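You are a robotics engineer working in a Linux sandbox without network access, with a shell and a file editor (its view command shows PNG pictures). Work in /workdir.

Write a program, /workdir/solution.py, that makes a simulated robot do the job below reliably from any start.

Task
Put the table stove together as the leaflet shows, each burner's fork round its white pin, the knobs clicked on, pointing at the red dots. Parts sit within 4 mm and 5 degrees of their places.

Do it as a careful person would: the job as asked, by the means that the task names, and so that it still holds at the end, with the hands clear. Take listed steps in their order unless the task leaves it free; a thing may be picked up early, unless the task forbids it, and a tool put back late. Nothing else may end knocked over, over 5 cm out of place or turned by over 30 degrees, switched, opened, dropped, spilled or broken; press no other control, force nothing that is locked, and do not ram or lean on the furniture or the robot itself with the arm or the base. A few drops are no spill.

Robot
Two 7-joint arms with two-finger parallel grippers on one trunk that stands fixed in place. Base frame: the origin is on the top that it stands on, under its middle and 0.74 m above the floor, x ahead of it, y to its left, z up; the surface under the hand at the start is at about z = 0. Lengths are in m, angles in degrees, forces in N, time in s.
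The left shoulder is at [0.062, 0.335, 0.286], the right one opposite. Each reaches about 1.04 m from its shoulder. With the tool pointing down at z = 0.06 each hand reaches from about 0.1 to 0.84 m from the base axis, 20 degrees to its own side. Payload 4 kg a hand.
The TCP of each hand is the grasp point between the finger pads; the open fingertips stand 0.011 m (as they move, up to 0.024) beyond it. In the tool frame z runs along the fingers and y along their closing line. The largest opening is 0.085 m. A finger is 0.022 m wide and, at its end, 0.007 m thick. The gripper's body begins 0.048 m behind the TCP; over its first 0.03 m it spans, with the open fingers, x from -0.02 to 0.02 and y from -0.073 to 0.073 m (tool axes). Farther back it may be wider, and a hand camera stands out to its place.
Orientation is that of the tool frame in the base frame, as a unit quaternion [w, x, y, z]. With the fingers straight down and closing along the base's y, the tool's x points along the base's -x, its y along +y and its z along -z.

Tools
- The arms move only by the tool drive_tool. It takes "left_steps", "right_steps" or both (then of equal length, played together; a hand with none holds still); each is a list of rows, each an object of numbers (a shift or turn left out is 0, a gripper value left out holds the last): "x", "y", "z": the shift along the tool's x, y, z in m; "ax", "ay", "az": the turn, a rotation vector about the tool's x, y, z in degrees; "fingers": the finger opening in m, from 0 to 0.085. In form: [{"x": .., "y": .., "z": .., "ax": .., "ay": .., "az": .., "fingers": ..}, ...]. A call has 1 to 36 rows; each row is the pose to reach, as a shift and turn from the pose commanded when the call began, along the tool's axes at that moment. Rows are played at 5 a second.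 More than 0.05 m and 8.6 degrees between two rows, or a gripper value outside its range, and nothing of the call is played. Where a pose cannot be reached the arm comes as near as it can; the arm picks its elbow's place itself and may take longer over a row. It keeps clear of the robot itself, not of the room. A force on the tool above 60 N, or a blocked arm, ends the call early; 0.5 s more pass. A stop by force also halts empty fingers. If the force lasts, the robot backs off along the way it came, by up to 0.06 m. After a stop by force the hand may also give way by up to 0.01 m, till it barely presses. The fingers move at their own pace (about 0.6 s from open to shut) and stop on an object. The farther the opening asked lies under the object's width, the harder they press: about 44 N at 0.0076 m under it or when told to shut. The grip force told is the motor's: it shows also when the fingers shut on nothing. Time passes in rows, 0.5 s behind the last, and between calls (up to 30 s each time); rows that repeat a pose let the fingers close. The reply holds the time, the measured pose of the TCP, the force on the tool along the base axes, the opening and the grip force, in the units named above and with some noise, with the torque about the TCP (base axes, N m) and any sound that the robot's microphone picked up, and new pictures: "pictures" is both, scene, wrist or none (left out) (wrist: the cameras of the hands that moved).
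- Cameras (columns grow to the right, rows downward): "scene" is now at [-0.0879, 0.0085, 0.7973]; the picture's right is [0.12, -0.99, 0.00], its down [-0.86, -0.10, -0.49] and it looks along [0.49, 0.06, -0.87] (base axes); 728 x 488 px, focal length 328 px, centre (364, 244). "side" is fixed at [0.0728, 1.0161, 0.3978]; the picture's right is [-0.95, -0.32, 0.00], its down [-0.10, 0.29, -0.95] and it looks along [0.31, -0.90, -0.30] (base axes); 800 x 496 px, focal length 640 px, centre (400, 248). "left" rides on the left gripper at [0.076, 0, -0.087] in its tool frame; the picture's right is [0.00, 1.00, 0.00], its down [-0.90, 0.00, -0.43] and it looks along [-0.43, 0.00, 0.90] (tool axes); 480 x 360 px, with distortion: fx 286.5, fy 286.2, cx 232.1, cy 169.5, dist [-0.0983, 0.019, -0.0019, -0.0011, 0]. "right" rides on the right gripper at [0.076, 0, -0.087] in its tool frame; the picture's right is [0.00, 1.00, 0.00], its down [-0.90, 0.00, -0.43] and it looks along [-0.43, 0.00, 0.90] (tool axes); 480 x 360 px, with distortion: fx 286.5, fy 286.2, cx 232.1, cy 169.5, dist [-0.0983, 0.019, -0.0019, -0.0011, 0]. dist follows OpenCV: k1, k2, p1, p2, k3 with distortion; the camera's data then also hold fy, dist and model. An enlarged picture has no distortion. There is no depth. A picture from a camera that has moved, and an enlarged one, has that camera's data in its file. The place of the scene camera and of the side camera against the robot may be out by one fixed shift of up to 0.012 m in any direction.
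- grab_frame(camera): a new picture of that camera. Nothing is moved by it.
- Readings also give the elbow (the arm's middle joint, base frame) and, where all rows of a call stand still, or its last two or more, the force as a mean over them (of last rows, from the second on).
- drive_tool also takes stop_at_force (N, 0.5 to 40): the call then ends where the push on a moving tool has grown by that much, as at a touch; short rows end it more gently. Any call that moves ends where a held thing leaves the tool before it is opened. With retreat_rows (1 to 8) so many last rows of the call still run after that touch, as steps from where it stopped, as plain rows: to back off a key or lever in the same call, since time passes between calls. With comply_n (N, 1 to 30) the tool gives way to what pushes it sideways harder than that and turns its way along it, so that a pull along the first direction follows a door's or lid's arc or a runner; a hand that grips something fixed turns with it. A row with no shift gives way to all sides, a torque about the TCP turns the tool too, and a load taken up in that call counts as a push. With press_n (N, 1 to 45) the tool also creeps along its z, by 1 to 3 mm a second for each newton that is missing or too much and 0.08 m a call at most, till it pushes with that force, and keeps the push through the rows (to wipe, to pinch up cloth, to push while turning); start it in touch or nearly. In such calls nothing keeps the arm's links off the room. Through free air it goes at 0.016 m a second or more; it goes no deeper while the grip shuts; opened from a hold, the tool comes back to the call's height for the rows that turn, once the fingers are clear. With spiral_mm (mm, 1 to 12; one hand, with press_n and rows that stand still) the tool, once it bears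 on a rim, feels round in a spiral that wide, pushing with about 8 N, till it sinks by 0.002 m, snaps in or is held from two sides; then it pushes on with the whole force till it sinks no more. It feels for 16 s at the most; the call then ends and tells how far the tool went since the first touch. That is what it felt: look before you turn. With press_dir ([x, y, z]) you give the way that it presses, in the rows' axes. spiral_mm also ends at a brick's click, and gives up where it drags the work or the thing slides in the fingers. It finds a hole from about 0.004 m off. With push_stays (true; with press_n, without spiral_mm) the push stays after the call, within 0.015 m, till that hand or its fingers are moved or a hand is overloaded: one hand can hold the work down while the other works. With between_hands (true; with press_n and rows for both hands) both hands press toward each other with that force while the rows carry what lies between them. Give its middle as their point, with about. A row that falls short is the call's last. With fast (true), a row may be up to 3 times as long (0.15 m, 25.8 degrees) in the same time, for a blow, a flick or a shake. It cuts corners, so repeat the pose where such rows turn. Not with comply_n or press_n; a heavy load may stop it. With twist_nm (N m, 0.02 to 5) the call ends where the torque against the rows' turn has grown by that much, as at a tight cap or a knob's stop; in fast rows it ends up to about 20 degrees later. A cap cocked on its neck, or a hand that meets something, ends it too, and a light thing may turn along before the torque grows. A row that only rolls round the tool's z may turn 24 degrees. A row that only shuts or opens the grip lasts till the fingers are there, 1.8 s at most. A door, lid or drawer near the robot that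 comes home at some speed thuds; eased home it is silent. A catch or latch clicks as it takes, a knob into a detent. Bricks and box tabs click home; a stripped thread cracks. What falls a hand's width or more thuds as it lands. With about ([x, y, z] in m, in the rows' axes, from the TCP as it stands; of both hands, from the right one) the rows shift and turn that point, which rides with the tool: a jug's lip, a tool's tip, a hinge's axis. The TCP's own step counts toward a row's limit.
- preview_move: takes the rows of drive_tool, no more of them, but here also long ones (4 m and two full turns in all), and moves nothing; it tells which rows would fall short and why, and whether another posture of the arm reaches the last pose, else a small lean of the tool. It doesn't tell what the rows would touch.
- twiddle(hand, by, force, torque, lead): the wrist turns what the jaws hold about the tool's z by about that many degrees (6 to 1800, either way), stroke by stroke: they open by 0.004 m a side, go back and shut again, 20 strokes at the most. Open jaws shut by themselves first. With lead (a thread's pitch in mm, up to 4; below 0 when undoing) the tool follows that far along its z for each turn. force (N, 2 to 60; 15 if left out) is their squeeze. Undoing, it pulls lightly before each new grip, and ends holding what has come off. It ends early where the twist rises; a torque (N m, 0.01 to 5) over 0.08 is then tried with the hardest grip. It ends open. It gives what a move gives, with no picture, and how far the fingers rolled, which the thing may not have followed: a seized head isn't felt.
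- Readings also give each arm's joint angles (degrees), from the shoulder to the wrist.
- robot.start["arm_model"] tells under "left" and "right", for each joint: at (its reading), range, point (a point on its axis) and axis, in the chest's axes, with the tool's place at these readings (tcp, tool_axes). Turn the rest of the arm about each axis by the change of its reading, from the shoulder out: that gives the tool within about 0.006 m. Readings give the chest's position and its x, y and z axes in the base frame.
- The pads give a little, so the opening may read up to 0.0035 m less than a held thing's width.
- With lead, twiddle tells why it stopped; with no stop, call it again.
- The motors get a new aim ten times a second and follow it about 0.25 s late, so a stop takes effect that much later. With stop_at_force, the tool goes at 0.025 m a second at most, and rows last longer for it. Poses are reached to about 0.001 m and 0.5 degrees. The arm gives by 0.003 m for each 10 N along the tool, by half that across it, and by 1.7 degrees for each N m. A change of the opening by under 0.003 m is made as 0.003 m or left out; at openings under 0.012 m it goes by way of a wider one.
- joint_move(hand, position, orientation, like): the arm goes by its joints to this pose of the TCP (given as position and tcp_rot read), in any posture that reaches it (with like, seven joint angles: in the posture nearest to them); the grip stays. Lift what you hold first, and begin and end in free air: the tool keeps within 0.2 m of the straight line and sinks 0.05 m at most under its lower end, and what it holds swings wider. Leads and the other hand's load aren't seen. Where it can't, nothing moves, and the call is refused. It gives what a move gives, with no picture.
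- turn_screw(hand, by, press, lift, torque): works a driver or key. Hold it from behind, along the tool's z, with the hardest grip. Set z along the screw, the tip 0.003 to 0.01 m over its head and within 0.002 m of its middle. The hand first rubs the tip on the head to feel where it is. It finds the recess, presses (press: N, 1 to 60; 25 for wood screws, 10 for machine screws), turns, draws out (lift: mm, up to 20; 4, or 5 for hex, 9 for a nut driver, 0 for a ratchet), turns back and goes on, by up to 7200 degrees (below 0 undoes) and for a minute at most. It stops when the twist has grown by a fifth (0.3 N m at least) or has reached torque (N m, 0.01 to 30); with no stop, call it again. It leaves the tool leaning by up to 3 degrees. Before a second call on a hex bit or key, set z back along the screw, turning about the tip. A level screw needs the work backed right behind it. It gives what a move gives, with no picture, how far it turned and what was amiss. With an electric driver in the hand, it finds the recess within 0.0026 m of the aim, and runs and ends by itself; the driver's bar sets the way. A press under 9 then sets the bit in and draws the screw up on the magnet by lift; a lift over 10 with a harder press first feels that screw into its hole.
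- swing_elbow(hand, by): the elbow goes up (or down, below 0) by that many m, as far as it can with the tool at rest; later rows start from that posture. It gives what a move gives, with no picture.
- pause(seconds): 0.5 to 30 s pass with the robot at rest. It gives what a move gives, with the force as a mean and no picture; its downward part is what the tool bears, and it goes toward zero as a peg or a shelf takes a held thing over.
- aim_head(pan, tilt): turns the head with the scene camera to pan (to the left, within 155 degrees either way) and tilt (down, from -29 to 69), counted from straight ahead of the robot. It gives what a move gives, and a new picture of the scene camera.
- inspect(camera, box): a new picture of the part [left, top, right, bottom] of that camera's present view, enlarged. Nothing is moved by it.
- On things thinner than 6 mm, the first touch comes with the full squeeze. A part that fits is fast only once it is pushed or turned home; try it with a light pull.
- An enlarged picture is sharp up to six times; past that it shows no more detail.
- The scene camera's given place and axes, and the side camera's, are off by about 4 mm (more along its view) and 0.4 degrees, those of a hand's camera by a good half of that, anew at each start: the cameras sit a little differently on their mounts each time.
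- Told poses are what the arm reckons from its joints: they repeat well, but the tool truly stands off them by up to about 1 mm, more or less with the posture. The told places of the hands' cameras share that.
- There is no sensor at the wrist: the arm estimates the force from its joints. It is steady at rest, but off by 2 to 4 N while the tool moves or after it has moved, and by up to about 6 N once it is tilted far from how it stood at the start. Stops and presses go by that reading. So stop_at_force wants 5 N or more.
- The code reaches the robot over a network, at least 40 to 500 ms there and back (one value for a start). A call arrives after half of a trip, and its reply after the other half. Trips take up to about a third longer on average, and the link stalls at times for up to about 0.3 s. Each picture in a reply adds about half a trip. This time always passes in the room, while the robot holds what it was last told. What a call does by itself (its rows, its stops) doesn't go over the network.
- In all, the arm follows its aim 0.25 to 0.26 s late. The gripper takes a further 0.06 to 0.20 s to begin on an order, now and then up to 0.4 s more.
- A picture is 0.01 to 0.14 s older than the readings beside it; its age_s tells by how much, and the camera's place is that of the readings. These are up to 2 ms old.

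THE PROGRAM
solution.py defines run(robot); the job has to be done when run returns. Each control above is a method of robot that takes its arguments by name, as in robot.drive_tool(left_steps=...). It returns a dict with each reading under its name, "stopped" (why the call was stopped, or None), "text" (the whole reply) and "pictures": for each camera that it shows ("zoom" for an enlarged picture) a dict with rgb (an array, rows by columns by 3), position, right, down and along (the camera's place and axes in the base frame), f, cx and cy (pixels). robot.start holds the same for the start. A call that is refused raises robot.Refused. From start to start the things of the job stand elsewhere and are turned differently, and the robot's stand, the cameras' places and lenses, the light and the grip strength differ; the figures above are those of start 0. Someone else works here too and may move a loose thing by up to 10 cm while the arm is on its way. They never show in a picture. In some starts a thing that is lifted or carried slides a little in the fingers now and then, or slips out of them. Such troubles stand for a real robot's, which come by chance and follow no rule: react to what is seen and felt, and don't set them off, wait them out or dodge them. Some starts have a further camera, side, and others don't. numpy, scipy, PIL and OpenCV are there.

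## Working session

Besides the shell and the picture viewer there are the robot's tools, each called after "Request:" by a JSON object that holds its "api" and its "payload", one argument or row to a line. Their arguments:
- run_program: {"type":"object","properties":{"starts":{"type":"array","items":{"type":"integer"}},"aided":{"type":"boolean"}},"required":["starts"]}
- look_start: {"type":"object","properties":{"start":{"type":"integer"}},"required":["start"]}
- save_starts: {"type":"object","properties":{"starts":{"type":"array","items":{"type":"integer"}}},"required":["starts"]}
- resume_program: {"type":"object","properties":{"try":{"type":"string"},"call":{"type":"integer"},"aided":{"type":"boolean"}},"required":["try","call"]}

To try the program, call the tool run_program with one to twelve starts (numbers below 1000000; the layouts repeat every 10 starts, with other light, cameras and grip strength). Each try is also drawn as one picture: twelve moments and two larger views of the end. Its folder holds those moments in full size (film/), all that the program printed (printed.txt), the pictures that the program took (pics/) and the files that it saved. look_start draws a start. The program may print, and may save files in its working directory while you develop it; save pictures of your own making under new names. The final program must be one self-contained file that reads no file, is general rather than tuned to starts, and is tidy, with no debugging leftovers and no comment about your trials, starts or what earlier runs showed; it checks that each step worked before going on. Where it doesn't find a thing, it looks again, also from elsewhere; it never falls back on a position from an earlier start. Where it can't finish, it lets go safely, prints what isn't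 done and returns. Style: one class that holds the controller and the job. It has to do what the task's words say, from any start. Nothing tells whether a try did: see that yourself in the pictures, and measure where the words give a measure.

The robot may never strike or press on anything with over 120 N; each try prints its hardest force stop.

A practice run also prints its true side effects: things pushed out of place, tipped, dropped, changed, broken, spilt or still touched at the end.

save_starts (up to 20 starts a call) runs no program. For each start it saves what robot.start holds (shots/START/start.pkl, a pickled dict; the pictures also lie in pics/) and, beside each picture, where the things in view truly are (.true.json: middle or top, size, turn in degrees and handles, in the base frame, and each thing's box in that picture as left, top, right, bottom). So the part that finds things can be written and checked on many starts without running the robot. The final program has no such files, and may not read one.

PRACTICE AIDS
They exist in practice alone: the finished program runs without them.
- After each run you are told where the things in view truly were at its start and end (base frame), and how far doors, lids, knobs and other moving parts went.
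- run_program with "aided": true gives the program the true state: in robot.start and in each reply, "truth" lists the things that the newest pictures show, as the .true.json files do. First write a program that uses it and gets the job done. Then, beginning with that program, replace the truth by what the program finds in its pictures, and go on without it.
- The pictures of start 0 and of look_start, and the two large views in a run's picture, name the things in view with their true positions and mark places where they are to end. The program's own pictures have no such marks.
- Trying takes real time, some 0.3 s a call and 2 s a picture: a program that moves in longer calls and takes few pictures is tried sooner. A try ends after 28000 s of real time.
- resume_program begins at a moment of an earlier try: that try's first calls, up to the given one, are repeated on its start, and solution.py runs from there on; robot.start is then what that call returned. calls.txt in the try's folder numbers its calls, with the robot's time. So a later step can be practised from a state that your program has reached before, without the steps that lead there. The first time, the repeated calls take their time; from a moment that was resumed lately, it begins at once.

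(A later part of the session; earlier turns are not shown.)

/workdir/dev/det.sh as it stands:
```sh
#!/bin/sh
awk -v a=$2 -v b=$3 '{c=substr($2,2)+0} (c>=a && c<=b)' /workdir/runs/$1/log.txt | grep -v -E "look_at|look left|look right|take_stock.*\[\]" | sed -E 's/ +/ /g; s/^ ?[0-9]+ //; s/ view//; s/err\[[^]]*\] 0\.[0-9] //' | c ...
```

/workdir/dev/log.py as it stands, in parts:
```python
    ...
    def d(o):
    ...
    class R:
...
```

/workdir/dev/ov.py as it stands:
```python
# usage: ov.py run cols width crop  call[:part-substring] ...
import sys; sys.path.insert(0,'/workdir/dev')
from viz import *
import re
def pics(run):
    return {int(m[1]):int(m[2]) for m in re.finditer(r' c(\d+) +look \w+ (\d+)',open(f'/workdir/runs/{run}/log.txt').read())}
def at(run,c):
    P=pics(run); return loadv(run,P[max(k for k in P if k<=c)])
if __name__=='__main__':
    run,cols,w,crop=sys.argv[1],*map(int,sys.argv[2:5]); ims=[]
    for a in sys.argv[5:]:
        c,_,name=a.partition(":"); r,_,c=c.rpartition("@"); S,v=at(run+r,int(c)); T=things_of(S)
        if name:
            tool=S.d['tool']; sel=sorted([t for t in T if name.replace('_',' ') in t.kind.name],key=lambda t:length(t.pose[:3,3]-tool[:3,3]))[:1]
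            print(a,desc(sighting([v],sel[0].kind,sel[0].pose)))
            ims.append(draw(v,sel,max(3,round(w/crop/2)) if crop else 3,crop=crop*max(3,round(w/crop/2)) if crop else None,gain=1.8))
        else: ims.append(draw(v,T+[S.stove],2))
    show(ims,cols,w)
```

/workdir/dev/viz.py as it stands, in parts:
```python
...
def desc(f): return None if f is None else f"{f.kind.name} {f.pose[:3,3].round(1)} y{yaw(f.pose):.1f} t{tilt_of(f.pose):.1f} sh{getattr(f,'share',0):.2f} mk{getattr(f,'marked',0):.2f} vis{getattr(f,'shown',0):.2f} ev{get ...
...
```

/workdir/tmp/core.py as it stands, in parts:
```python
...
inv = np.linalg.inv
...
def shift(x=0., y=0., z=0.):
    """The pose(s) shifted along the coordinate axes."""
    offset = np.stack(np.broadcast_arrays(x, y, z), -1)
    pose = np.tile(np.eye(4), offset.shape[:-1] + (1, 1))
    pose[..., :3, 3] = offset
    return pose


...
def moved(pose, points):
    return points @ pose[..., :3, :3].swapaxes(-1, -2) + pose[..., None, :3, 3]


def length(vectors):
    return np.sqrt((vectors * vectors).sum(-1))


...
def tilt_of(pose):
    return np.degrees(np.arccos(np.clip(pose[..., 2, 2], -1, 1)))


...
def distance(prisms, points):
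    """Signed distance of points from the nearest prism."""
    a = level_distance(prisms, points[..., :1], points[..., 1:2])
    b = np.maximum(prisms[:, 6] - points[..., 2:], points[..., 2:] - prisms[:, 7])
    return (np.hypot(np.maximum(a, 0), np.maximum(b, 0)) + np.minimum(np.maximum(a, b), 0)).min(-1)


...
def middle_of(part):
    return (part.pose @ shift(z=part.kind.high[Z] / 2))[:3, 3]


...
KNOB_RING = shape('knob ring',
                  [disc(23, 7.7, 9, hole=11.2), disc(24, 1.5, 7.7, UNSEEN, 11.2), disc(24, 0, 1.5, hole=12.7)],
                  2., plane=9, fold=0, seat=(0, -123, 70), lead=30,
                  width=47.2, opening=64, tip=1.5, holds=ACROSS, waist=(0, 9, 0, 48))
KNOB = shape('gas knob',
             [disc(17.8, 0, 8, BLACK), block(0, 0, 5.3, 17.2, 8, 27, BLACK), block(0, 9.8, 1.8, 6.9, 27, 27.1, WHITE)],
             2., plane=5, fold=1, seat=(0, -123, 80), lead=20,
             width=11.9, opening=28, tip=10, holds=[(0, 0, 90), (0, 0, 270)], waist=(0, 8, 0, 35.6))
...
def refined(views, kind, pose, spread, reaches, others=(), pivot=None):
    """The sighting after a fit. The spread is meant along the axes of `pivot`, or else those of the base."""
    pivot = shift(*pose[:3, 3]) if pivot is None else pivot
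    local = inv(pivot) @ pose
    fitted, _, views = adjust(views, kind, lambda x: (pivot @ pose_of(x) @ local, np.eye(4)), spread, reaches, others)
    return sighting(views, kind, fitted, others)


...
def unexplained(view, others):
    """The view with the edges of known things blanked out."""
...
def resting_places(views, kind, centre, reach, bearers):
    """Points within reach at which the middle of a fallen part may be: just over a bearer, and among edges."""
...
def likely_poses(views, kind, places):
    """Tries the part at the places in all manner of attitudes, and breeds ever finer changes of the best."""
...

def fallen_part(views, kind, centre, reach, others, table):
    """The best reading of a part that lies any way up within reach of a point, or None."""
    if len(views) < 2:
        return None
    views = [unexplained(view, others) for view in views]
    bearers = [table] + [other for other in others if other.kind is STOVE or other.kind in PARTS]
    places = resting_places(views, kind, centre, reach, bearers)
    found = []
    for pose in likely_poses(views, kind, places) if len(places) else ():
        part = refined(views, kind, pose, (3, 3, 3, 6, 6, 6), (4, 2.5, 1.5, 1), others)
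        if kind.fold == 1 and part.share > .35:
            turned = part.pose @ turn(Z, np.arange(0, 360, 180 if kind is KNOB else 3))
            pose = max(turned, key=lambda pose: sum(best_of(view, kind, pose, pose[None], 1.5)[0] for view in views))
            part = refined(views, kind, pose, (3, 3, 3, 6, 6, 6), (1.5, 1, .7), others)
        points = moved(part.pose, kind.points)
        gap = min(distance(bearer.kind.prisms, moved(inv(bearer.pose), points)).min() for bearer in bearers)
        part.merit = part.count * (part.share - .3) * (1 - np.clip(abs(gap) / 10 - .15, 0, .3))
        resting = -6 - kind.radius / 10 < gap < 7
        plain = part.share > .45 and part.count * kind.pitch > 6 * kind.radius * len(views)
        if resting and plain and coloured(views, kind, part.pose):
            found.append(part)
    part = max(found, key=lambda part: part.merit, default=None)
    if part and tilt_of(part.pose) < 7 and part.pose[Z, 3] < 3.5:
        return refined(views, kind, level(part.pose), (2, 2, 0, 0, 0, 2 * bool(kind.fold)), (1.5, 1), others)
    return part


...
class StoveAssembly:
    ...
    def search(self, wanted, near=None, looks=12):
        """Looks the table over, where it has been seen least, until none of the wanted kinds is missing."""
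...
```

```bash
cd /workdir; for r in runs/023*; do echo "== $r"; grep -E "DROP|fallen_part|blocker.*-> [a-z]|Error|put_aside|left the tool|set_on_stove.*False|pick.*False" $r/log.txt | grep -v "fallen_part.*None None" | sed -E 's/ +/ /g; s/^ ?[0-9]+ //; s/<([-0-9]+)\.[0-9] ([-0-9]+)\.[0-9] ([-0-9]+)\.[0-9] [^>]*>/<\1 \2 \3>/g; s/fallen_part/fp/; s/-> [a-z ]+</-> </; s/!! .*left the tool.*/SLIP/' | cut -c1-130 | head -32; done
```

```text
== runs/023_start120
c174 DROP small burner [ 331. -106. 225.] stove 18
c192 fp 3 small burner [ 340. -104. 0.] 115 -> <321 -68 79>s0.55n499 T59 E[0.8 0.6 0.9]dy-2 tt59/59
c207 fp 6 small burner [325. -55. 88.] 15 -> <320 -68 79>s0.60n1062 T58 E[0.8 0.3 0.7]dy-1 tt59/58
c320 put_aside -> None 
c416 SLIP
c433 fp 3 small burner cap [ 568. -452. 0.] 115 -> <574 -451 0>s0.68n278 T0 E[ 0.7 0.8 -0.1] tt0/0
c448 fp 6 small burner cap [ 575. -451. 8.] 15 -> <574 -451 0>s0.67n554 T0 E[ 0.7 0.7 -0.1] tt0/0
c479 DROP pan support [467. 20. 263.] stove -1
c497 fp 3 pan support [513. 22. 0.] 115 -> <523 8 36>s0.74n678 T29 E[0.2 0.7 0.7]dy-0 tt29/29
c516 fp 6 pan support [541. 9. 69.] 15 -> <523 8 36>s0.83n1372 T29 E[0.3 0.6 0.8]dy-0 tt29/29
c634 pick gas knob<390 -451 0>s0.86n111 0 -> False 
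c688 DROP gas knob [276. 306. 124.] 28
c724 fp 3 gas knob [436. 222. 0.] 115 -> <451 259 19>s0.91n230 T122 E[ 1.4 -0. 0.4]dy-1 tt122/122
c739 fp 6 gas knob [457. 250. 12.] 15 -> <451 259 19>s0.88n468 T122 E[1.2 0. 0.7]dy178 tt122/122 OFF
c775 fp 3 gas knob [ 316. -230. 0.] 115 -> <328 -232 0>s0.87n335 T0 E[ 0.5 -0. -0.4]dy0 tt0/0
c792 fp 6 gas knob [ 328. -232. 14.] 15 -> <328 -232 0>s0.85n671 T0 E[ 0.7 -0.1 -0.5]dy0 tt0/0
c792 put_aside -> None 
== runs/023_start121
c108 DROP small burner [ 332. -159. 228.] stove 1
c126 fp 3 small burner [ 325. -153. 0.] 115 -> <328 -157 73>s0.69n539 T1 E[-0.2 1.1 0.3]dy1 tt0/1
c141 fp 6 small burner [ 328. -157. 89.] 15 -> <328 -157 73>s0.72n1048 T0 E[-0.3 1. 0.4]dy1 tt0/0
c202 SLIP
c219 fp 3 large flame ring [400. 247. 0.] 115 -> <353 263 0>s0.92n485 T0 E[-0.3 0.7 -0.3] tt0/0
c236 fp 6 large flame ring [354. 264. 10.] 15 -> <353 263 0>s0.94n982 T0 E[-0.3 0.4 -0.3] tt0/0
c289 DROP large burner cap [ 306. -370. 193.] stove 6
c307 fp 3 large burner cap [ 300. -378. 0.] 115 -> <304 -366 74>s0.77n292 T13 E[-0.3 1. -0.3] tt13/13
c322 fp 6 large burner cap [ 303. -367. 82.] 15 -> <304 -366 73>s0.80n580 T13 E[-0.3 1. -0.4] tt13/13
c384 DROP small burner cap [ 412. -722. 122.] 45
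c403 fp 3 small burner cap [ 425. -728. 0.] 115 -> <446 -763 0>s0.79n277 T0 E[ 0.3 1. -0.1] tt0/0
c418 fp 6 small burner cap [ 446. -763. 8.] 15 -> <446 -762 0>s0.76n560 T0 E[ 0.2 1.2 -0.1] tt0/0
c487 DROP knob ring [ 390. -290. 200.] stove 24
c731 fp 3 knob ring [450. -28. 0.] 115 -> <414 -105 129>s0.52n229 T129 E[-26.3 250.6 33.5] tt131/129 OFF
c806 fp 3 knob ring [ 600. -353. 0.] 115 -> <618 -276 28>s0.48n328 T94 E[176.7 79.5 -65.2] tt131/94 OFF
c1345 fp 3 knob ring [ 825. -703. 0.] 115 -> <824 -618 17>s0.79n290 T82 E[ 392.4 -262.9 -74.5] tt131/82 OFF
c1360 fp 6 knob ring [ 829. -619. 18.] 15 -> <824 -627 23>s0.74n511 T82 E[ 392.2 -271.7 -68.9] tt131/82 OFF
c1402 SLIP
c1419 fp 3 knob ring [400. -28. 0.] 115 -> <402 -14 0>s0.67n634 T0 E[-0.8 -0.2 -0.5] tt0/0
c1434 fp 6 knob ring [402. -14. 4.] 15 -> <402 -14 0>s0.69n1189 T0 E[-0.7 -0.1 -0.5] tt0/0
c1892 fp 3 knob ring [575. -28. 0.] 115 -> <627 -113 20>s0.60n225 T132 E[187.5 243.9 -75.4] tt131/132 OFF
c2520 fp 3 knob ring [-25. 347. 0.] 115 -> <-43 468 17>s0.71n357 T88 E[-298.9 631.9 -57.4] tt0/88 OFF
c2550 pick knob ring<824 -627 23>s0.74n511 1 -> False 
c2616 Error Traceback (most recent call last):
 raise RuntimeError(f'the {kind.name} is not to be found')
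RuntimeError: the knob ring is not to be found
== runs/023_start122
c91 DROP drip pan [ 383. -150. 196.] stove -20
c109 fp 3 drip pan [364. -99. 0.] 115 -> <349 -86 83>s0.69n591 T12 E[-1.4 -0.9 0.3] tt12/12
c124 fp 6 drip pan [348. -87. 91.] 15 -> <349 -86 83>s0.67n1180 T12 E[-1.4 -1. 0.4] tt12/12
c212 DROP large flame ring [ 309. -122. 187.] stove 10
c230 fp 3 large flame ring [ 314. -124. 0.] 115 -> <329 -112 70>s0.94n438 T0 E[-0.9 -0.5 -0.1] tt0/0
c245 fp 6 large flame ring [ 329. -113. 80.] 15 -> <329 -112 70>s0.91n866 T0 E[-1. -0.6 -0.1] tt0/0
c472 DROP gas knob [ 221. -158. 186.] stove 7
c1572 fp 3 gas knob [794. 773. 0.] 115 -> <727 703 20>s0.55n211 T108 E[308.3 677.8 -77.1]dy79 tt0/108 OFF
c1702 Error Traceback (most recent call last):
 raise RuntimeError(f'the {kind.name} is not to be found')
RuntimeError: the gas knob is not to be found
== runs/023_start123
c72 DROP drip pan [ 256. -113. 182.] stove 14
c90 fp 3 drip pan [ 282. -175. 0.] 115 -> <282 -157 78>s0.61n629 T10 E[-0.3 -0.4 -0.7] tt10/10
c105 fp 6 drip pan [ 281. -157. 86.] 15 -> <282 -157 78>s0.68n1271 T10 E[-0.2 -0.4 -0.7] tt10/10
c149 SLIP
c168 fp 3 large burner [208. 175. 0.] 115 -> <134 155 29>s0.75n633 T180 E[ 0.2 -1. -1.9]dy-1 tt180/180
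c183 fp 6 large burner [134. 155. 14.] 15 -> <134 155 29>s0.73n1336 T180 E[ 0.3 -1.1 -2.2]dy-1 tt180/180
c223 fp 3 large burner [558. 200. 0.] 115 -> <560 203 6>s0.69n701 T47 E[ 0.8 -0.3 -0.8]dy1 tt47/47
c238 fp 6 large burner [571. 200. 17.] 15 -> <560 203 7>s0.65n1357 T47 E[ 1.2 0.1 -0.6]dy1 tt47/47
c238 put_aside -> None 
c348 fp 3 large burner cap [158. 300. 0.] 115 -> <221 284 0>s0.89n332 T0 E[ 0.4 -0.5 -0.1] tt0/0
c363 fp 6 large burner cap [221. 285. 8.] 15 -> <221 284 0>s0.88n670 T0 E[ 0.5 -0.1 -0.1] tt0/0
c363 pick large burner cap<169 301 0>s0.96n70 0 -> False 
c377 DROP large burner cap [ 280. -317. 194.] stove -23
c1488 Error Traceback (most recent call last):
 raise RuntimeError(f'the {kind.name} is not to be found')
RuntimeError: the large burner cap is not to be found
== runs/023_start124
c44 pick drip pan<261 337 0>s1.00n139 0 -> False 
c46 pick drip pan<261 337 0>s1.00n139 0 -> False 
c57 DROP drip pan [320. 33. 217.] stove -21
c75 fp 3 drip pan [302. -32. 0.] 115 -> <317 -25 74>s0.62n633 T4 E[ 0.2 -0.7 -0. ] tt3/4
c90 fp 6 drip pan [318. -26. 82.] 15 -> <317 -25 74>s0.67n1274 T3 E[ 0.2 -0.7 0.1] tt3/3
c162 set_on_stove 0 -> False 
c175 put_aside -> None 
c430 DROP gas knob [220. -6. 201.] stove -20
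c448 fp 3 gas knob [202. -6. 0.] 115 -> <246 11 97>s0.82n180 T179 E[ 0.3 -2.1 0.2]dy179 tt180/179 OFF
c463 fp 6 gas knob [246. 12. 84.] 15 -> <246 11 97>s0.85n381 T180 E[ 0.2 -2.1 0.2]dy-180 tt180/180 OFF
c558 fp 3 gas knob [553. 242. 0.] 115 -> <553 222 20>s0.85n235 T123 E[ 0.3 -1.1 1.4]dy179 tt122/123 OFF
c573 fp 6 gas knob [549. 212. 13.] 15 -> <553 222 20>s0.89n444 T122 E[ 0.3 -1.2 1. ]dy-179 tt122/122 OFF
c573 put_aside -> None 
c608 fp 3 gas knob [503. 167. 0.] 115 -> <502 155 20>s0.85n217 T122 E[ 0.7 -1.4 1.2]dy1 tt122/122
c623 fp 6 gas knob [502. 144. 13.] 15 -> <502 154 20>s0.83n385 T122 E[ 0.8 -1.6 1. ]dy-0 tt122/122
c623 put_aside -> None 
c648 fp 3 gas knob [503. 142. 0.] 115 -> <502 154 20>s0.83n189 T122 E[ 1. -1.7 0.8]dy-1 tt122/122
c663 fp 6 gas knob [502. 143. 13.] 15 -> <502 154 20>s0.84n378 T123 E[ 0.9 -1.7 0.8]dy-0 tt122/123
c663 pick gas knob<501 154 20>s0.90n80 1 -> False 
c698 fp 3 gas knob [478. 167. 0.] 115 -> <488 203 0>s0.92n340 T0 E[ 0.2 -1.2 -0.4]dy0 tt0/0
c713 fp 6 gas knob [488. 204. 14.] 15 -> <488 203 0>s0.91n672 T0 E[ 0.3 -1.1 -0.4]dy0 tt0/0
c713 put_aside -> None 
== runs/023_start125
c126 DROP small burner [ 176. -296. 143.] 36
c241 fp 3 small burner [ 137. -127. 0.] 115 -> <179 -249 10>s0.76n649 T60 E[-0.6 0.4 0.7]dy-0 tt60/60
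c256 fp 6 small burner [ 174. -237. 18.] 15 -> <178 -249 9>s0.73n1263 T60 E[-0.8 0.3 0.4]dy0 tt60/60
c270 SLIP
c289 fp 3 small burner [309. 249. 0.] 115 -> <291 259 9>s0.60n618 T60 E[-0.2 0.9 0.6]dy-1 tt60/60
c304 fp 6 small burner [278. 263. 18.] 15 -> <291 259 9>s0.62n1193 T60 E[-0.1 0.9 0.1]dy-0 tt60/60
c318 SLIP
c337 fp 3 small burner [259. 248. 0.] 115 -> <178 244 30>s0.73n625 T180 E[-0.6 -0.1 -1.5]dy0 tt180/180
c352 fp 6 small burner [179. 245. 15.] 15 -> <178 245 29>s0.74n1232 T180 E[-0.5 -0. -1.7]dy0 tt180/180
c422 fp 3 small burner [784. 376. 0.] 115 -> <875 321 11>s0.54n368 T88 E[ 157. -231.6 -13.8]dy85 tt60/88 OFF
c422 fp 3 small burner [866. 309. 12.] 15 -> <872 324 3>s0.53n367 T88 E[ 153.1 -228.6 -21.9]dy85 tt60/88 OFF
c452 put_aside -> None 
c452 Error Traceback (most recent call last):
 raise RuntimeError(f'the {part.kind.name} lies out of reach')
RuntimeError: the small burner lies out of reach
== runs/023_start127
c95 set_on_stove 0 -> False 
c109 put_aside -> None 
c230 DROP large burner cap [ 247. -334. 184.] stove -16
c248 fp 3 large burner cap [ 255. -330. 0.] 115 -> <248 -329 80>s0.92n264 T32 E[ 0.8 -0.6 -0.4] tt32/32
c263 fp 6 large burner cap [ 250. -326. 87.] 15 -> <248 -329 79>s0.89n547 T32 E[ 0.7 -0.6 -0.4] tt32/32
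== runs/023_start128
c71 DROP drip pan [ 411. -254. 137.] -16
c89 fp 3 drip pan [ 358. -262. 0.] 115 -> <347 -285 40>s0.69n584 T39 E[ 0.4 0.3 -0.2] tt40/39
c104 fp 6 drip pan [ 347. -291. 47.] 15 -> <347 -285 40>s0.69n1169 T39 E[0.5 0.4 0.1] tt40/39
c295 DROP pan support [422. 58. 244.] stove -6
c313 fp 3 pan support [408. 38. 0.] 115 -> <409 33 102>s0.88n618 T14 E[-0.2 -0.4 1.1]dy-1 tt14/14
c328 fp 6 pan support [417. 40. 138.] 15 -> <409 33 102>s0.85n1220 T14 E[-0.3 -0.4 0.8]dy-2 tt14/14
```

```bash
cd /workdir; dev/det.sh 023_start121 487 530 170 | grep -v "^c[0-9]* fingers"; dev/det.sh 023_start122 472 510 170; OMP_NUM_THREADS=1 python3 dev/ov.py 023_start12 3 600 0 1@495 1@500 1@505 2@480 2@485 2@490
```

```text
c487 travel right <390.3 -289.4 199.6 y-30.8 t23.9> -> True q[ 20 4 5 132 -35 36 84] F[-0.1, 2.3, -0.1] w47.5
c487 DROP knob ring [ 390. -290. 200.] stove 24
c490 slide right <390.5 -289.6 229.5 y-31.0 t23.9> -> True q[ 20 0 5 128 -30 42 77] F[-1.4, 1.8, -1.6] w85.0
c490 > lose knob ring<398.2 -293.9 178.3 y0.9 t22.8>s0.88n107 True
c491 travel right <432.6 -246.2 253.9 y60.0 t10.0> -> True q[ 18 18 0 95 -7 74 -40] F[-0.7, 1.5, -0.2] w85.0
c496 travel right <432.4 -358.8 253.9 y-60.0 t10.0> -> True q[-11 16 0 98 8 72 46] F[-0.7, 2.5, 1.3] w85.0
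c501 travel right <343.7 -334.9 253.9 y-150.0 t10.0> -> True q[ -7 -5 -1 123 7 55 138] F[0.4, 2.3, -0.7] w85.0
c505 fallen_part 3 knob ring [ 400. -303. 0.] 115 -> None None
c506 travel right <431.3 -160.1 253.9 y-30.0 t10.0> -> True q[19 21 0 91 8 74 46] F[-1.0, 1.6, 0.0] w85.0
c511 travel right <342.6 -71.2 253.9 y120.0 t10.0> -> True q[ 50 16 0 99 -10 69 -66] F[-0.7, 0.3, 0.5] w85.0
c516 travel right <310.0 -127.4 253.9 y180.0 t10.0> -> True q[ 43 1 3 117 -9 55 -130] F[-0.8, 3.2, 0.8] w85.0
c520 fallen_part 3 knob ring [ 375. -128. 0.] 115 -> None None
c521 travel right <550.1 -162.5 173.9 y90.0 t10.0> -> True q[ 24 38 -1 79 -9 68 -62] F[-1.0, 1.7, 1.2] w85.0
c526 travel right <582.4 -283.8 173.9 y-60.0 t10.0> -> True q[ 1 39 -2 76 10 70 55] F[-0.5, 0.9, -0.1] w85.0
c472 travel right <221.5 -158.4 186.3 y149.7 t10.6> -> True q[ 30 -3 4 136 14 43 -126] F[0.0, 1.0, 0.4] w12.0
c472 DROP gas knob [ 221. -158. 186.] stove 7
c475 slide right <221.4 -158.4 215.6 y149.5 t10.5> -> True q[ 29 -7 4 132 13 51 -124] F[-1.4, 0.9, 1.2] w85.0
c475 > lose gas knob<219.3 -151.7 151.6 y58.5 t11.3>s0.69n108 True
c476 travel right <279.3 -148.1 253.7 y-0.0 t10.0> -> True q[ 29 7 5 111 6 71 31] F[-1.8, -0.1, 0.8] w85.0
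c481 travel right <157.1 -116.5 253.7 y150.0 t10.0> -> True q[ 73 -4 5 122 -10 66 -68] F[-0.1, 0.8, 0.9] w85.0
c486 travel right <214.5 -214.0 253.7 y-90.0 t10.0> -> True q[ 20 -16 1 131 11 62 107] F[-0.5, 1.9, 1.2] w85.0
c490 fallen_part 3 gas knob [ 214. -149. 0.] 115 -> None None
c491 travel right <180.0 -22.6 253.7 y-0.0 t10.0> -> True q[ 59 10 2 107 9 68 56] F[-0.3, 0.2, 1.6] w85.0
c496 travel right <81.5 33.2 278.7 y120.0 t10.0> -> True q[ 87 16 4 94 -6 79 -27] F[0.2, -0.4, 0.2] w85.0
c503 travel right <82.5 -80.0 253.7 y-120.0 t10.0> -> True q[ 90 -10 0 127 -6 55 -146] F[-0.3, 1.5, 0.5] w85.0
c507 fallen_part 3 gas knob [115. -23. 0.] 115 -> None None
c508 travel right <337.8 -209.0 198.7 y90.0 t10.0> -> True q[ 34 11 -3 117 -10 57 -53] F[-0.3, 1.1, 0.1] w85.0
```

View /workdir/tmp/a.png

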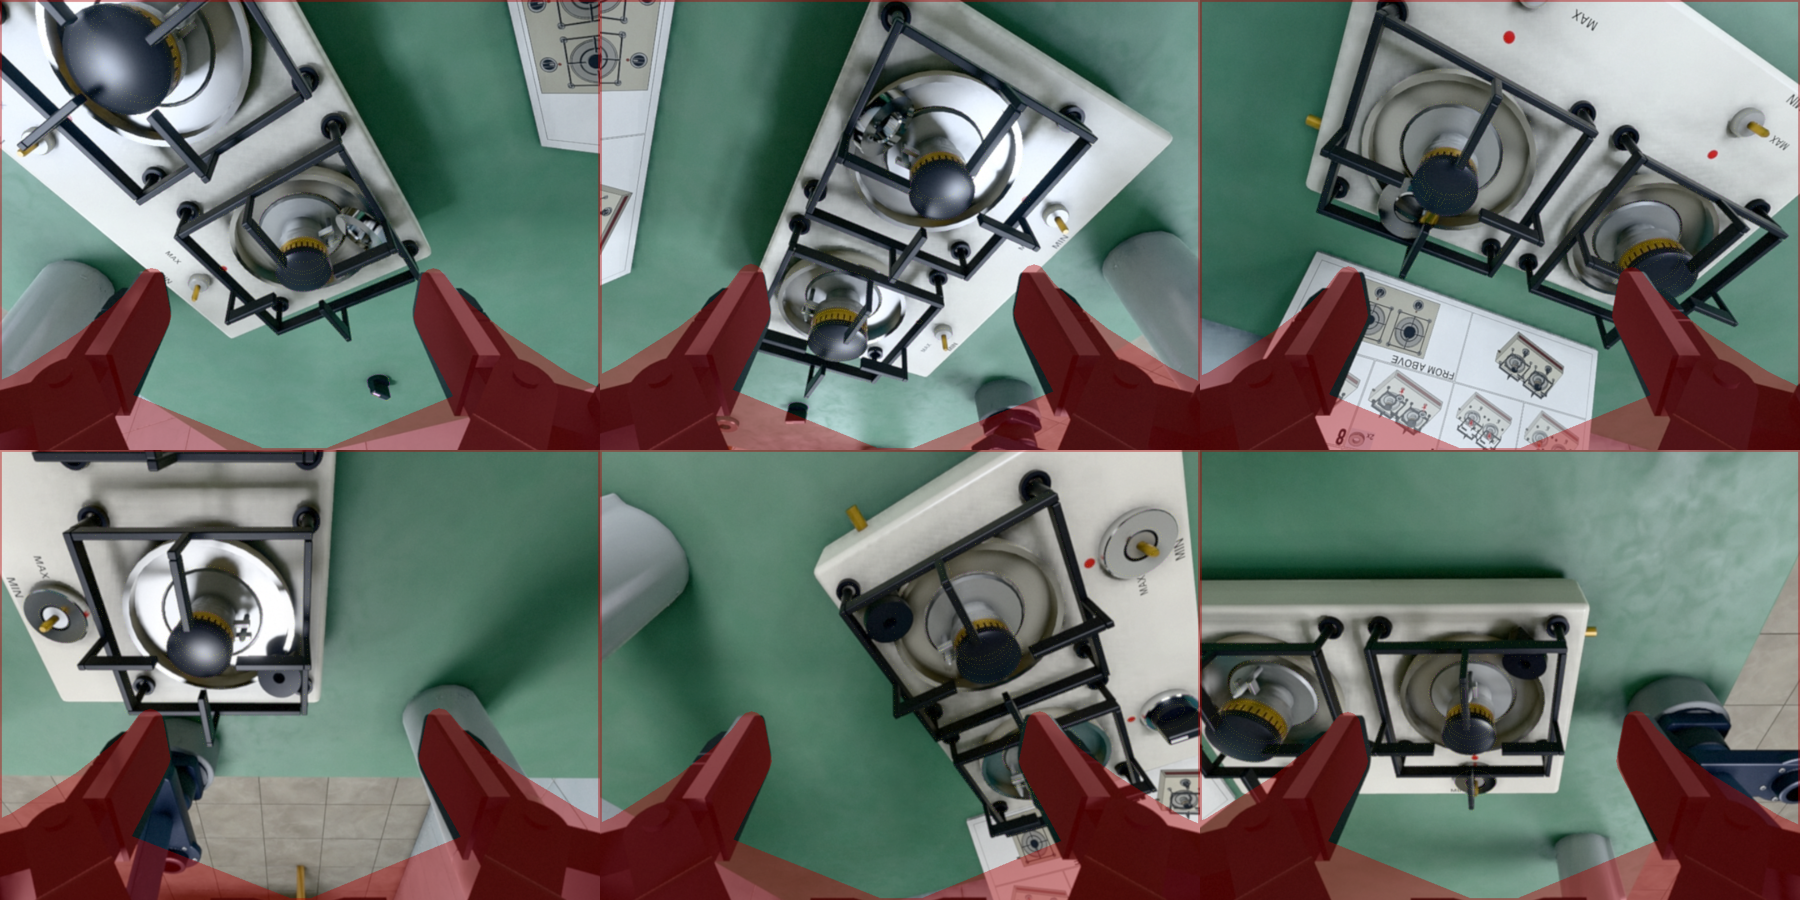

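```bash
cd /workdir; cat > tmp/fp.py <<'E'
import sys; sys.path.insert(0,'/workdir/dev')
from ov import *
import core
for run,cs,k in (('023_start122',(480,485,490),KNOB),('023_start121',(495,500,505),KNOB_RING)):
    L=[at(run,x) for x in cs]; S=L[-1][0]; V=[v for _,v in L]
    l=[l for l in open(f'/workdir/runs/{run}/log.txt') if f'c{cs[-1]} ' in l and 'fallen_part' in l][0]; c=np.array(re.search(r'\[([^\]]*)\]',l)[1].split(),float)
    t=min((t for t in S.d['truth'] if t['name']==k.name),key=lambda t:length(1000*np.array(t['centre'])-c)); P=1000*np.array(t['centre']); print(P,t['yaw'],t['tilt'],c)
    others=[S.stove]+S.room+S.parts; U=[unexplained(v,others) for v in V]; B=[S.table,S.stove]+S.parts
    pl=resting_places(U,k,c,115,B); print(len(pl),length(pl-P).min())
    lk=core.likeness; n=[0]; acc=[0]
    def spy(view,kind,poses,*a):
        r=lk(view,kind,poses,*a); n[0]+=1; acc[0]=acc[0]+r
        if n[0]%3==0:
            s=acc[0]; acc[0]=0; o=np.argsort(-s); e=length((poses@shift(z=k.high[2]/2))[o,:3,3]-P); ok=(e<7)&(abs(tilt_of(poses[o])-t['tilt'])<15)
            print(' stage',len(poses),'top',s[o[0]].round(1),poses[o[0],:3,3].round(),tilt_of(poses[o[0]]).round(),'true rank',ok.argmax(),s[o][ok.argmax()].round(1),ok.sum())
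        return r
    core.likeness=spy; R=likely_poses(U,k,pl); core.likeness=lk
    for p in R[:16]:
        f=refined(U,k,p,(3,3,3,6,6,6),(4,2.5,1.5,1),others); pts=moved(f.pose,k.points); print('  ',desc(f),f.count,min(distance(b.kind.prisms,moved(inv(b.pose),pts)).min() for b in B).round(1),length(middle_of(f)-P).round(1))
E
OMP_NUM_THREADS=1 python3 tmp/fp.py
```

```text
[ 188. -139.   85.] 42.0 163 [ 214. -149.    0.]
39472 3.1471719619405505
 stage 500000 top 4.8 [ 191. -136.   95.] 160.0 true rank 0 4.8 22
 stage 90000 top 5.6 [ 188. -135.   97.] 162.0 true rank 0 5.6 223
 stage 49000 top 5.7 [ 188. -135.   97.] 162.0 true rank 0 5.7 1173
 stage 22500 top 6.0 [ 189. -136.   98.] 161.0 true rank 0 6.0 2971
 stage 12000 top 6.0 [ 189. -137.   99.] 157.0 true rank 0 6.0 5253
   gas knob [ 189.5 -137.2   98.7] y-169.1 t160.8 sh0.75 mk0.00 vis0.64 ev68 115 -2.1 2.4
   gas knob [ 189.4 -137.3   98.7] y-173.8 t161.5 sh0.75 mk0.00 vis0.59 ev69 114 -1.6 2.3
   gas knob [ 189.7 -137.3   98.8] y-169.1 t160.2 sh0.77 mk0.00 vis0.62 ev70 111 -2.2 2.5
   gas knob [ 189.2 -137.3   98.6] y-178.0 t162.8 sh0.79 mk0.00 vis0.62 ev81 119 -1.6 2.1
   gas knob [ 189.6 -137.3   98.7] y-169.9 t160.4 sh0.77 mk0.00 vis0.62 ev71 112 -2.0 2.4
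   gas knob [ 189.1 -137.2   98.6] y46.8 t162.8 sh0.86 mk0.00 vis0.72 ev102 125 -1.7 2.1
   gas knob [ 188.9 -136.8   98.5] y42.1 t162.4 sh0.85 mk0.00 vis0.74 ev97 123 -1.3 2.0
   gas knob [ 189.7 -137.3   98.8] y-169.6 t159.9 sh0.81 mk0.00 vis0.60 ev80 111 -2.2 2.5
   gas knob [ 187.2 -139.5   91. ] y10.6 t21.8 sh0.34 mk0.13 vis0.69 ev-44 200 -2.0 19.1
   gas knob [ 187.3 -139.5   91.1] y9.1 t20.4 sh0.35 mk0.13 vis0.71 ev-40 198 -1.9 19.2
   gas knob [ 186.7 -139.7   90.7] y11.8 t25.1 sh0.30 mk0.03 vis0.69 ev-59 194 -2.0 18.5
   gas knob [ 187.1 -138.9   90.4] y4.7 t15.8 sh0.38 mk0.19 vis0.69 ev-29 205 -1.8 18.7
   gas knob [ 186.8 -139.4   90.6] y9.8 t23.7 sh0.34 mk0.06 vis0.72 ev-45 199 -2.0 18.5
   gas knob [ 187.4 -138.6   91.1] y-130.8 t17.5 sh0.42 mk0.21 vis0.69 ev-11 183 -1.5 19.4
   gas knob [ 187.9 -139.6   92. ] y-147.3 t20.3 sh0.34 mk0.15 vis0.66 ev-40 175 -1.8 20.1
   gas knob [ 186.5 -139.5   90.3] y12.2 t25.5 sh0.32 mk0.04 vis0.71 ev-51 197 -2.0 18.0
[ 437. -356.   93.] -109.0 131 [ 400. -303.    0.]
24114 1.7320508075688472
 stage 500000 top 7.6 [ 508. -282.    9.] 83.0 true rank 1248 2.3 34
 stage 90000 top 8.3 [ 470. -302.   42.] 93.0 true rank 2257 3.1 45
 stage 49000 top 8.4 [ 321. -359.   71.] 118.0 true rank 0 8.4 0
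 stage 22500 top 7.8 [ 320. -358.   71.] 117.0 true rank 0 7.8 0
 stage 12000 top 7.3 [ 453. -352.   77.] 93.0 true rank 0 7.3 0
   knob ring [ 452.5 -354.1   77.6] y90.9 t95.0 sh0.42 mk0.00 vis0.27 ev-8 129 -17.0 25.6
   knob ring [ 323.8 -357.6   74.8] y-37.2 t116.6 sh0.34 mk0.00 vis0.45 ev-37 163 -20.1 111.1
   knob ring [ 320.5 -358.6   69.5] y-38.1 t117.4 sh0.29 mk0.00 vis0.31 ev-46 144 -25.4 115.4
   knob ring [ 327.8 -354.9   66.8] y-64.7 t58.8 sh0.36 mk0.00 vis0.35 ev-23 132 -23.7 115.5
   knob ring [ 328.5 -353.9   66.9] y-64.5 t60.7 sh0.33 mk0.00 vis0.33 ev-32 135 -24.0 114.9
   knob ring [ 316.9 -353.2   62.2] y156.1 t115.5 sh0.42 mk0.00 vis0.19 ev-6 93 -32.7 120.6
   knob ring [ 329.6 -360.6   66.7] y-65.3 t62.1 sh0.27 mk0.00 vis0.36 ev-46 131 -24.5 114.1
   knob ring [ 463.9 -314.3   67.7] y-85.9 t92.2 sh0.38 mk0.00 vis0.50 ev-22 156 -12.7 58.2
   knob ring [ 461.6 -354.9   77.3] y-89.4 t85.5 sh0.41 mk0.00 vis0.27 ev-10 122 -16.6 25.3
   knob ring [ 328.2 -356.5   66.6] y147.2 t60.3 sh0.34 mk0.00 vis0.31 ev-29 137 -24.2 115.1
   knob ring [ 327.4 -356.4   65.8] y145.5 t59.2 sh0.34 mk0.00 vis0.29 ev-30 133 -24.8 116.1
   knob ring [ 320.7 -356.1   70.7] y112.5 t118.4 sh0.29 mk0.00 vis0.32 ev-46 144 -24.1 115.0
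   knob ring [ 321.9 -357.    71.9] y113.3 t116.9 sh0.30 mk0.00 vis0.37 ev-50 162 -23.0 113.5
   knob ring [ 324.  -351.6   57.7] y-22.5 t62.8 sh0.36 mk0.00 vis0.17 ev-13 72 -33.7 121.7
   knob ring [ 321.6 -362.1   71.1] y116.6 t119.0 sh0.23 mk0.00 vis0.33 ev-65 148 -23.6 114.2
   knob ring [ 472.8 -311.3   68.5] y94.1 t87.8 sh0.36 mk0.00 vis0.52 ev-30 160 -12.7 59.5
```

```bash
cd /workdir; dev/det.sh 023_start125 352 392 170 | grep -v "^c[0-9]* fingers"; dev/det.sh 023_start125 422 452 170 | grep -v "^c[0-9]* fingers" | tail -22; python3 - <<'E'
import re
for l in open('/workdir/runs/023_start125/log.txt'):
    if 'survey' in l: print(l[:250])
E
```

```text
c352 fallen_part 6 small burner [179. 245. 15.] 15 -> small burner<178.7 245.0 29.8 y-154.8 t0.3>s0.74n1232 T180 E[-0.5 -0. -1.7]dy0 tt180/180
c352 find_fallen small burner array(3,) -> None 
c352 lose small burner<272.0 257.5 147.1 y25.6 t47.2>s0.72n214 True -> None 
c352 carry small burner<272.0 257.5 147.1 y25.6 t47.2>s0.72n214 1 -> None 
c352 work_on small burner 1 -> None 
c352 > work_on small burner 1
c352 plan small burner<178.7 245.0 29.8 y-154.8 t0.3>s0.74n1232 1 -> plan left c17.8 lean132 w42 stNone spotNone 
c352 plan small burner<178.7 245.0 29.8 y-154.8 t0.3>s0.74n1232 1 -> plan left c17.8 lean132 w42 stNone spotNone 
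c352 blocker small burner<178.7 245.0 29.8 y-154.8 t0.3>s0.74n1232 1 -> None 
c352 > carry small burner<178.7 245.0 29.8 y-154.8 t0.3>s0.74n1232 1
c352 plan small burner<178.7 245.0 29.8 y-154.8 t0.3>s0.74n1232 1 -> plan left c17.8 lean132 w42 stNone spotNone 
c354 travel left <218.4 317.9 94.2 y60.9 t48.1> -> True q[ 36 40 0 129 -22 58 -5] F[-1.0, -3.0, -0.8] w56.4
c355 measure small burner<177.6 243.7 29.8 y-156.4 t0.3>s0.75n195 4 -> True small burner<177.6 243.7 29.8 y-156.4 t0.3>s0.75n195
c355 plan small burner<177.6 243.7 29.8 y-156.4 t0.3>s0.75n195 1 -> plan left c17.5 lean132 w42 stNone spotNone 
c356 slide left <196.9 276.8 54.1 y59.2 t48.1> -> True q[ 33 47 -4 136 -28 44 -2] F[-1.8, -2.5, -0.9] w56.4
c357 measure small burner<177.2 242.2 29.8 y-158.5 t0.3>s0.56n178 2 -> True small burner<177.2 242.2 29.8 y-158.5 t0.3>s0.56n178
c358 slide left <190.5 263.3 42.1 y57.2 t48.1> -> True q[ 32 50 -6 137 -30 40 -1] F[1.8, -3.1, -2.0] w56.4
c359 slide left <181.8 249.4 27.4 y57.2 t48.1> {'stop_at_force': 17} -> True q[ 32 53 -8 139 -33 35 1] F[-0.7, -3.5, -0.3] w56.4
c359 feel left <181.8 249.4 27.4 y57.2 t48.1> 1.5 -> True 
c361 find_in_hand -> True s0.62 change[-0.6 -0.2 0.3][ 0.3 -0.3 -0.1] E[-1.8 -4. -1.1]dy-2 tt180/180 OFF
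c362 slide left <181.8 249.4 117.4 y57.2 t48.1> -> True q[ 30 34 -6 140 -28 52 -8] F[0.3, -3.5, -2.2] w41.5
c362 pick small burner<177.2 242.2 29.8 y-158.5 t0.3>s0.56n178 1 -> True 
c362 set_on_table array(211, 18, 2, 4, 4) -> False 
c362 set_on_table array(211, 18, 2, 4, 4) -> False 
c362 set_on_table array(211, 18, 2, 4, 4) -> False 
c362 set_on_table array(211, 18, 2, 4, 4) -> False 
c366 travel left <694.9 530.5 129.0 y2.8 t75.3> -> True q[ 29 56 -1 118 25 -70 -2] F[0.6, -4.9, -1.4] w41.5
c367 find_in_hand -> True s0.77 change[-0.3 -0.1 0.1][-0.6 0.3 0.1] E[ 2.9 0.5 -3.6]dy1 tt57/57 OFF
c368 slide left <695.0 530.4 99.3 y3.1 t75.0> -> True q[ 28 60 -1 117 24 -72 0] F[0.5, -3.9, 0.7] w41.5
c369 slide left <695.0 530.4 15.3 y3.1 t75.0> {'stop_at_force': 8} -> False q[ 28 71 -1 112 23 -77 2] F[-0.1, -6.1, 1.0] w41.5
c369 feel left <695.0 530.4 15.3 y3.1 t75.0> 19 -> True 
c371 slide left <671.3 528.5 35.8 y3.4 t74.6> -> True q[ 29 70 0 117 24 -81 4] F[-0.9, -4.8, 0.6] w56.4
c372 slide left <599.2 522.9 55.7 y3.4 t74.6> -> True q[ 33 70 2 129 29 -92 8] F[2.3, -5.5, 0.0] w56.4
c372 set_on_table array(211, 18, 2, 4, 4) -> True 
c372 > lose small burner<697.8 530.9 9.8 y57.4 t57.0>s0.56n178 True
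c376 travel left <676.2 581.9 174.2 y120.0 t10.0> -> True q[ 27 56 1 41 -11 82 -91] F[0.4, -1.4, 0.2] w56.4
c382 travel left <707.2 461.8 174.2 y-90.0 t10.0> -> True q[ 8 54 -2 45 12 79 95] F[0.3, 0.6, -0.7] w85.0
c388 travel left <716.8 540.3 184.9 y60.0 t5.0> -> True q[ 16 58 1 36 3 83 -44] F[-0.6, -3.3, -1.0] w85.0
c392 fallen_part 3 small burner [708. 526. 0.] 115 -> None None
c422 fallen_part 3 small burner [784. 376. 0.] 115 -> small burner<875.9 321.1 11.6 y141.7 t88.1>s0.54n368 T88 E[ 157. -231.6 -13.8]dy85 tt60/88 OFF
c422 fallen_part 3 small burner [866. 309. 12.] 15 -> small burner<872.0 324.0 3.4 y141.8 t88.0>s0.53n367 T88 E[ 153.1 -228.6 -21.9]dy85 tt60/88 OFF
c423 travel left <621.5 599.5 174.2 y-0.0 t10.0> -> True q[24 58 -1 37 5 94 23] F[0.2, -2.1, -0.8] w85.0
c428 travel left <502.1 632.7 174.2 y150.0 t10.0> -> True q[ 39 35 1 84 -12 58 -103] F[1.2, -2.9, -1.0] w85.0
c433 travel left <556.7 535.9 174.2 y-90.0 t10.0> -> True q[ 18 35 -2 83 13 59 100] F[0.5, -1.2, 0.2] w85.0
c437 fallen_part 3 small burner [557. 600. 0.] 115 -> None None
c438 travel left <613.5 417.5 174.2 y-30.0 t10.0> -> True q[ 6 46 1 62 5 80 35] F[0.0, -2.0, -1.9] w85.0
c443 travel left <526.7 506.0 174.2 y120.0 t10.0> -> True q[ 26 32 2 89 -13 59 -86] F[2.2, -1.7, 0.8] w85.0
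c448 travel left <525.6 394.8 174.2 y-120.0 t10.0> -> True q[ 4 26 -1 100 12 49 115] F[0.5, -2.7, -1.7] w85.0
c452 fallen_part 3 small burner [558. 450. 0.] 115 -> None None
c452 find_fallen small burner array(3,) -> None 
c452 lose small burner<697.8 530.9 9.8 y57.4 t57.0>s0.56n178 True -> None 
c452 put_aside -> None 
c452 carry small burner<697.8 530.9 9.8 y57.4 t57.0>s0.56n178 1 -> None 
c452 work_on small burner 1 -> None 
c452 > work_on small burner 1
c452 plan small burner<872.0 324.0 3.4 y141.8 t88.0>s0.53n367 1 -> plan left cinf lean-0 w42 st1 spotNone 
c452 plan small burner<872.0 324.0 3.4 y141.8 t88.0>s0.53n367 1 -> plan left cinf lean-0 w42 st1 spotNone 
c452 plan small burner<872.0 324.0 3.4 y141.8 t88.0>s0.53n367 1 -> plan left cinf lean-0 w42 st1 spotNone 
c452 Error Traceback (most recent call last):
  83 c5 survey  -> None [stove<313.8 20.9 0.0 y175.4 t0.0>s0.95n245,leaflet<587.0 103.2 1.7 y-92.4 t61.7>s0.78n183][453.3 715.9]
```

```bash
cd /workdir; sed -i "s/^for run,cs,k in .*/for run,cs,k in eval(sys.argv[1]):/" tmp/fp.py; grep -E " c(37[0-9]|38[0-9]|39[0-2]) +look (left|right)" runs/023_start125/log.txt; OMP_NUM_THREADS=1 python3 tmp/fp.py "(('023_start125',(381,386,392),BURNERS[1]),)" | head -16;  OMP_NUM_THREADS=1 python3 dev/ov.py 023_start12 3 600 0 5@381 5@386 5@392 3@385 3@390 3@395
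```

```text
3165 c381       look left 82
3171 c386       look left 83
3177 c392       look left 84
[711. 539.  21.] 57.0 60 [708. 526.   0.]
9993 2.560381915956181
 stage 500000 top 11.7 [714. 535.  -5.] 13.0 true rank 4 11.1 145
 stage 90000 top 12.6 [698. 538.  14.] 63.0 true rank 0 12.6 338
 stage 49000 top 15.7 [699. 541.   9.] 61.0 true rank 0 15.7 1137
 stage 22500 top 16.2 [699. 539.  10.] 59.0 true rank 0 16.2 2641
 stage 12000 top 15.5 [699. 539.  10.] 60.0 true rank 0 15.5 3666
   small burner [698.7 539.4   9.8] y3.1 t60.2 sh0.53 mk0.01 vis1.00 ev101 663 -0.4 4.7
   small burner [698.6 539.4   9.9] y22.7 t60.2 sh0.49 mk0.10 vis1.00 ev45 606 -0.2 4.6
   small burner [698.6 539.4   9.9] y22.5 t60.3 sh0.49 mk0.10 vis1.00 ev43 603 -0.2 4.6
   small burner [698.7 539.4   9.9] y-7.6 t60.2 sh0.49 mk0.02 vis1.00 ev41 583 -0.3 4.7
   small burner [698.6 539.4   9.9] y-8.4 t60.2 sh0.49 mk0.02 vis1.00 ev42 584 -0.3 4.6
   small burner [698.6 539.4   9.9] y23.6 t60.2 sh0.49 mk0.10 vis1.00 ev49 608 -0.2 4.6
   small burner [698.6 539.4   9.9] y22.0 t60.2 sh0.50 mk0.10 vis1.00 ev56 611 -0.3 4.7
   small burner [698.6 539.4   9.9] y22.1 t60.3 sh0.49 mk0.10 vis1.00 ev51 610 -0.3 4.7
   small burner [738.9 528.7  33.5] y-174.7 t119.6 sh0.30 mk0.04 vis1.00 ev-154 518 -0.1 17.1
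```

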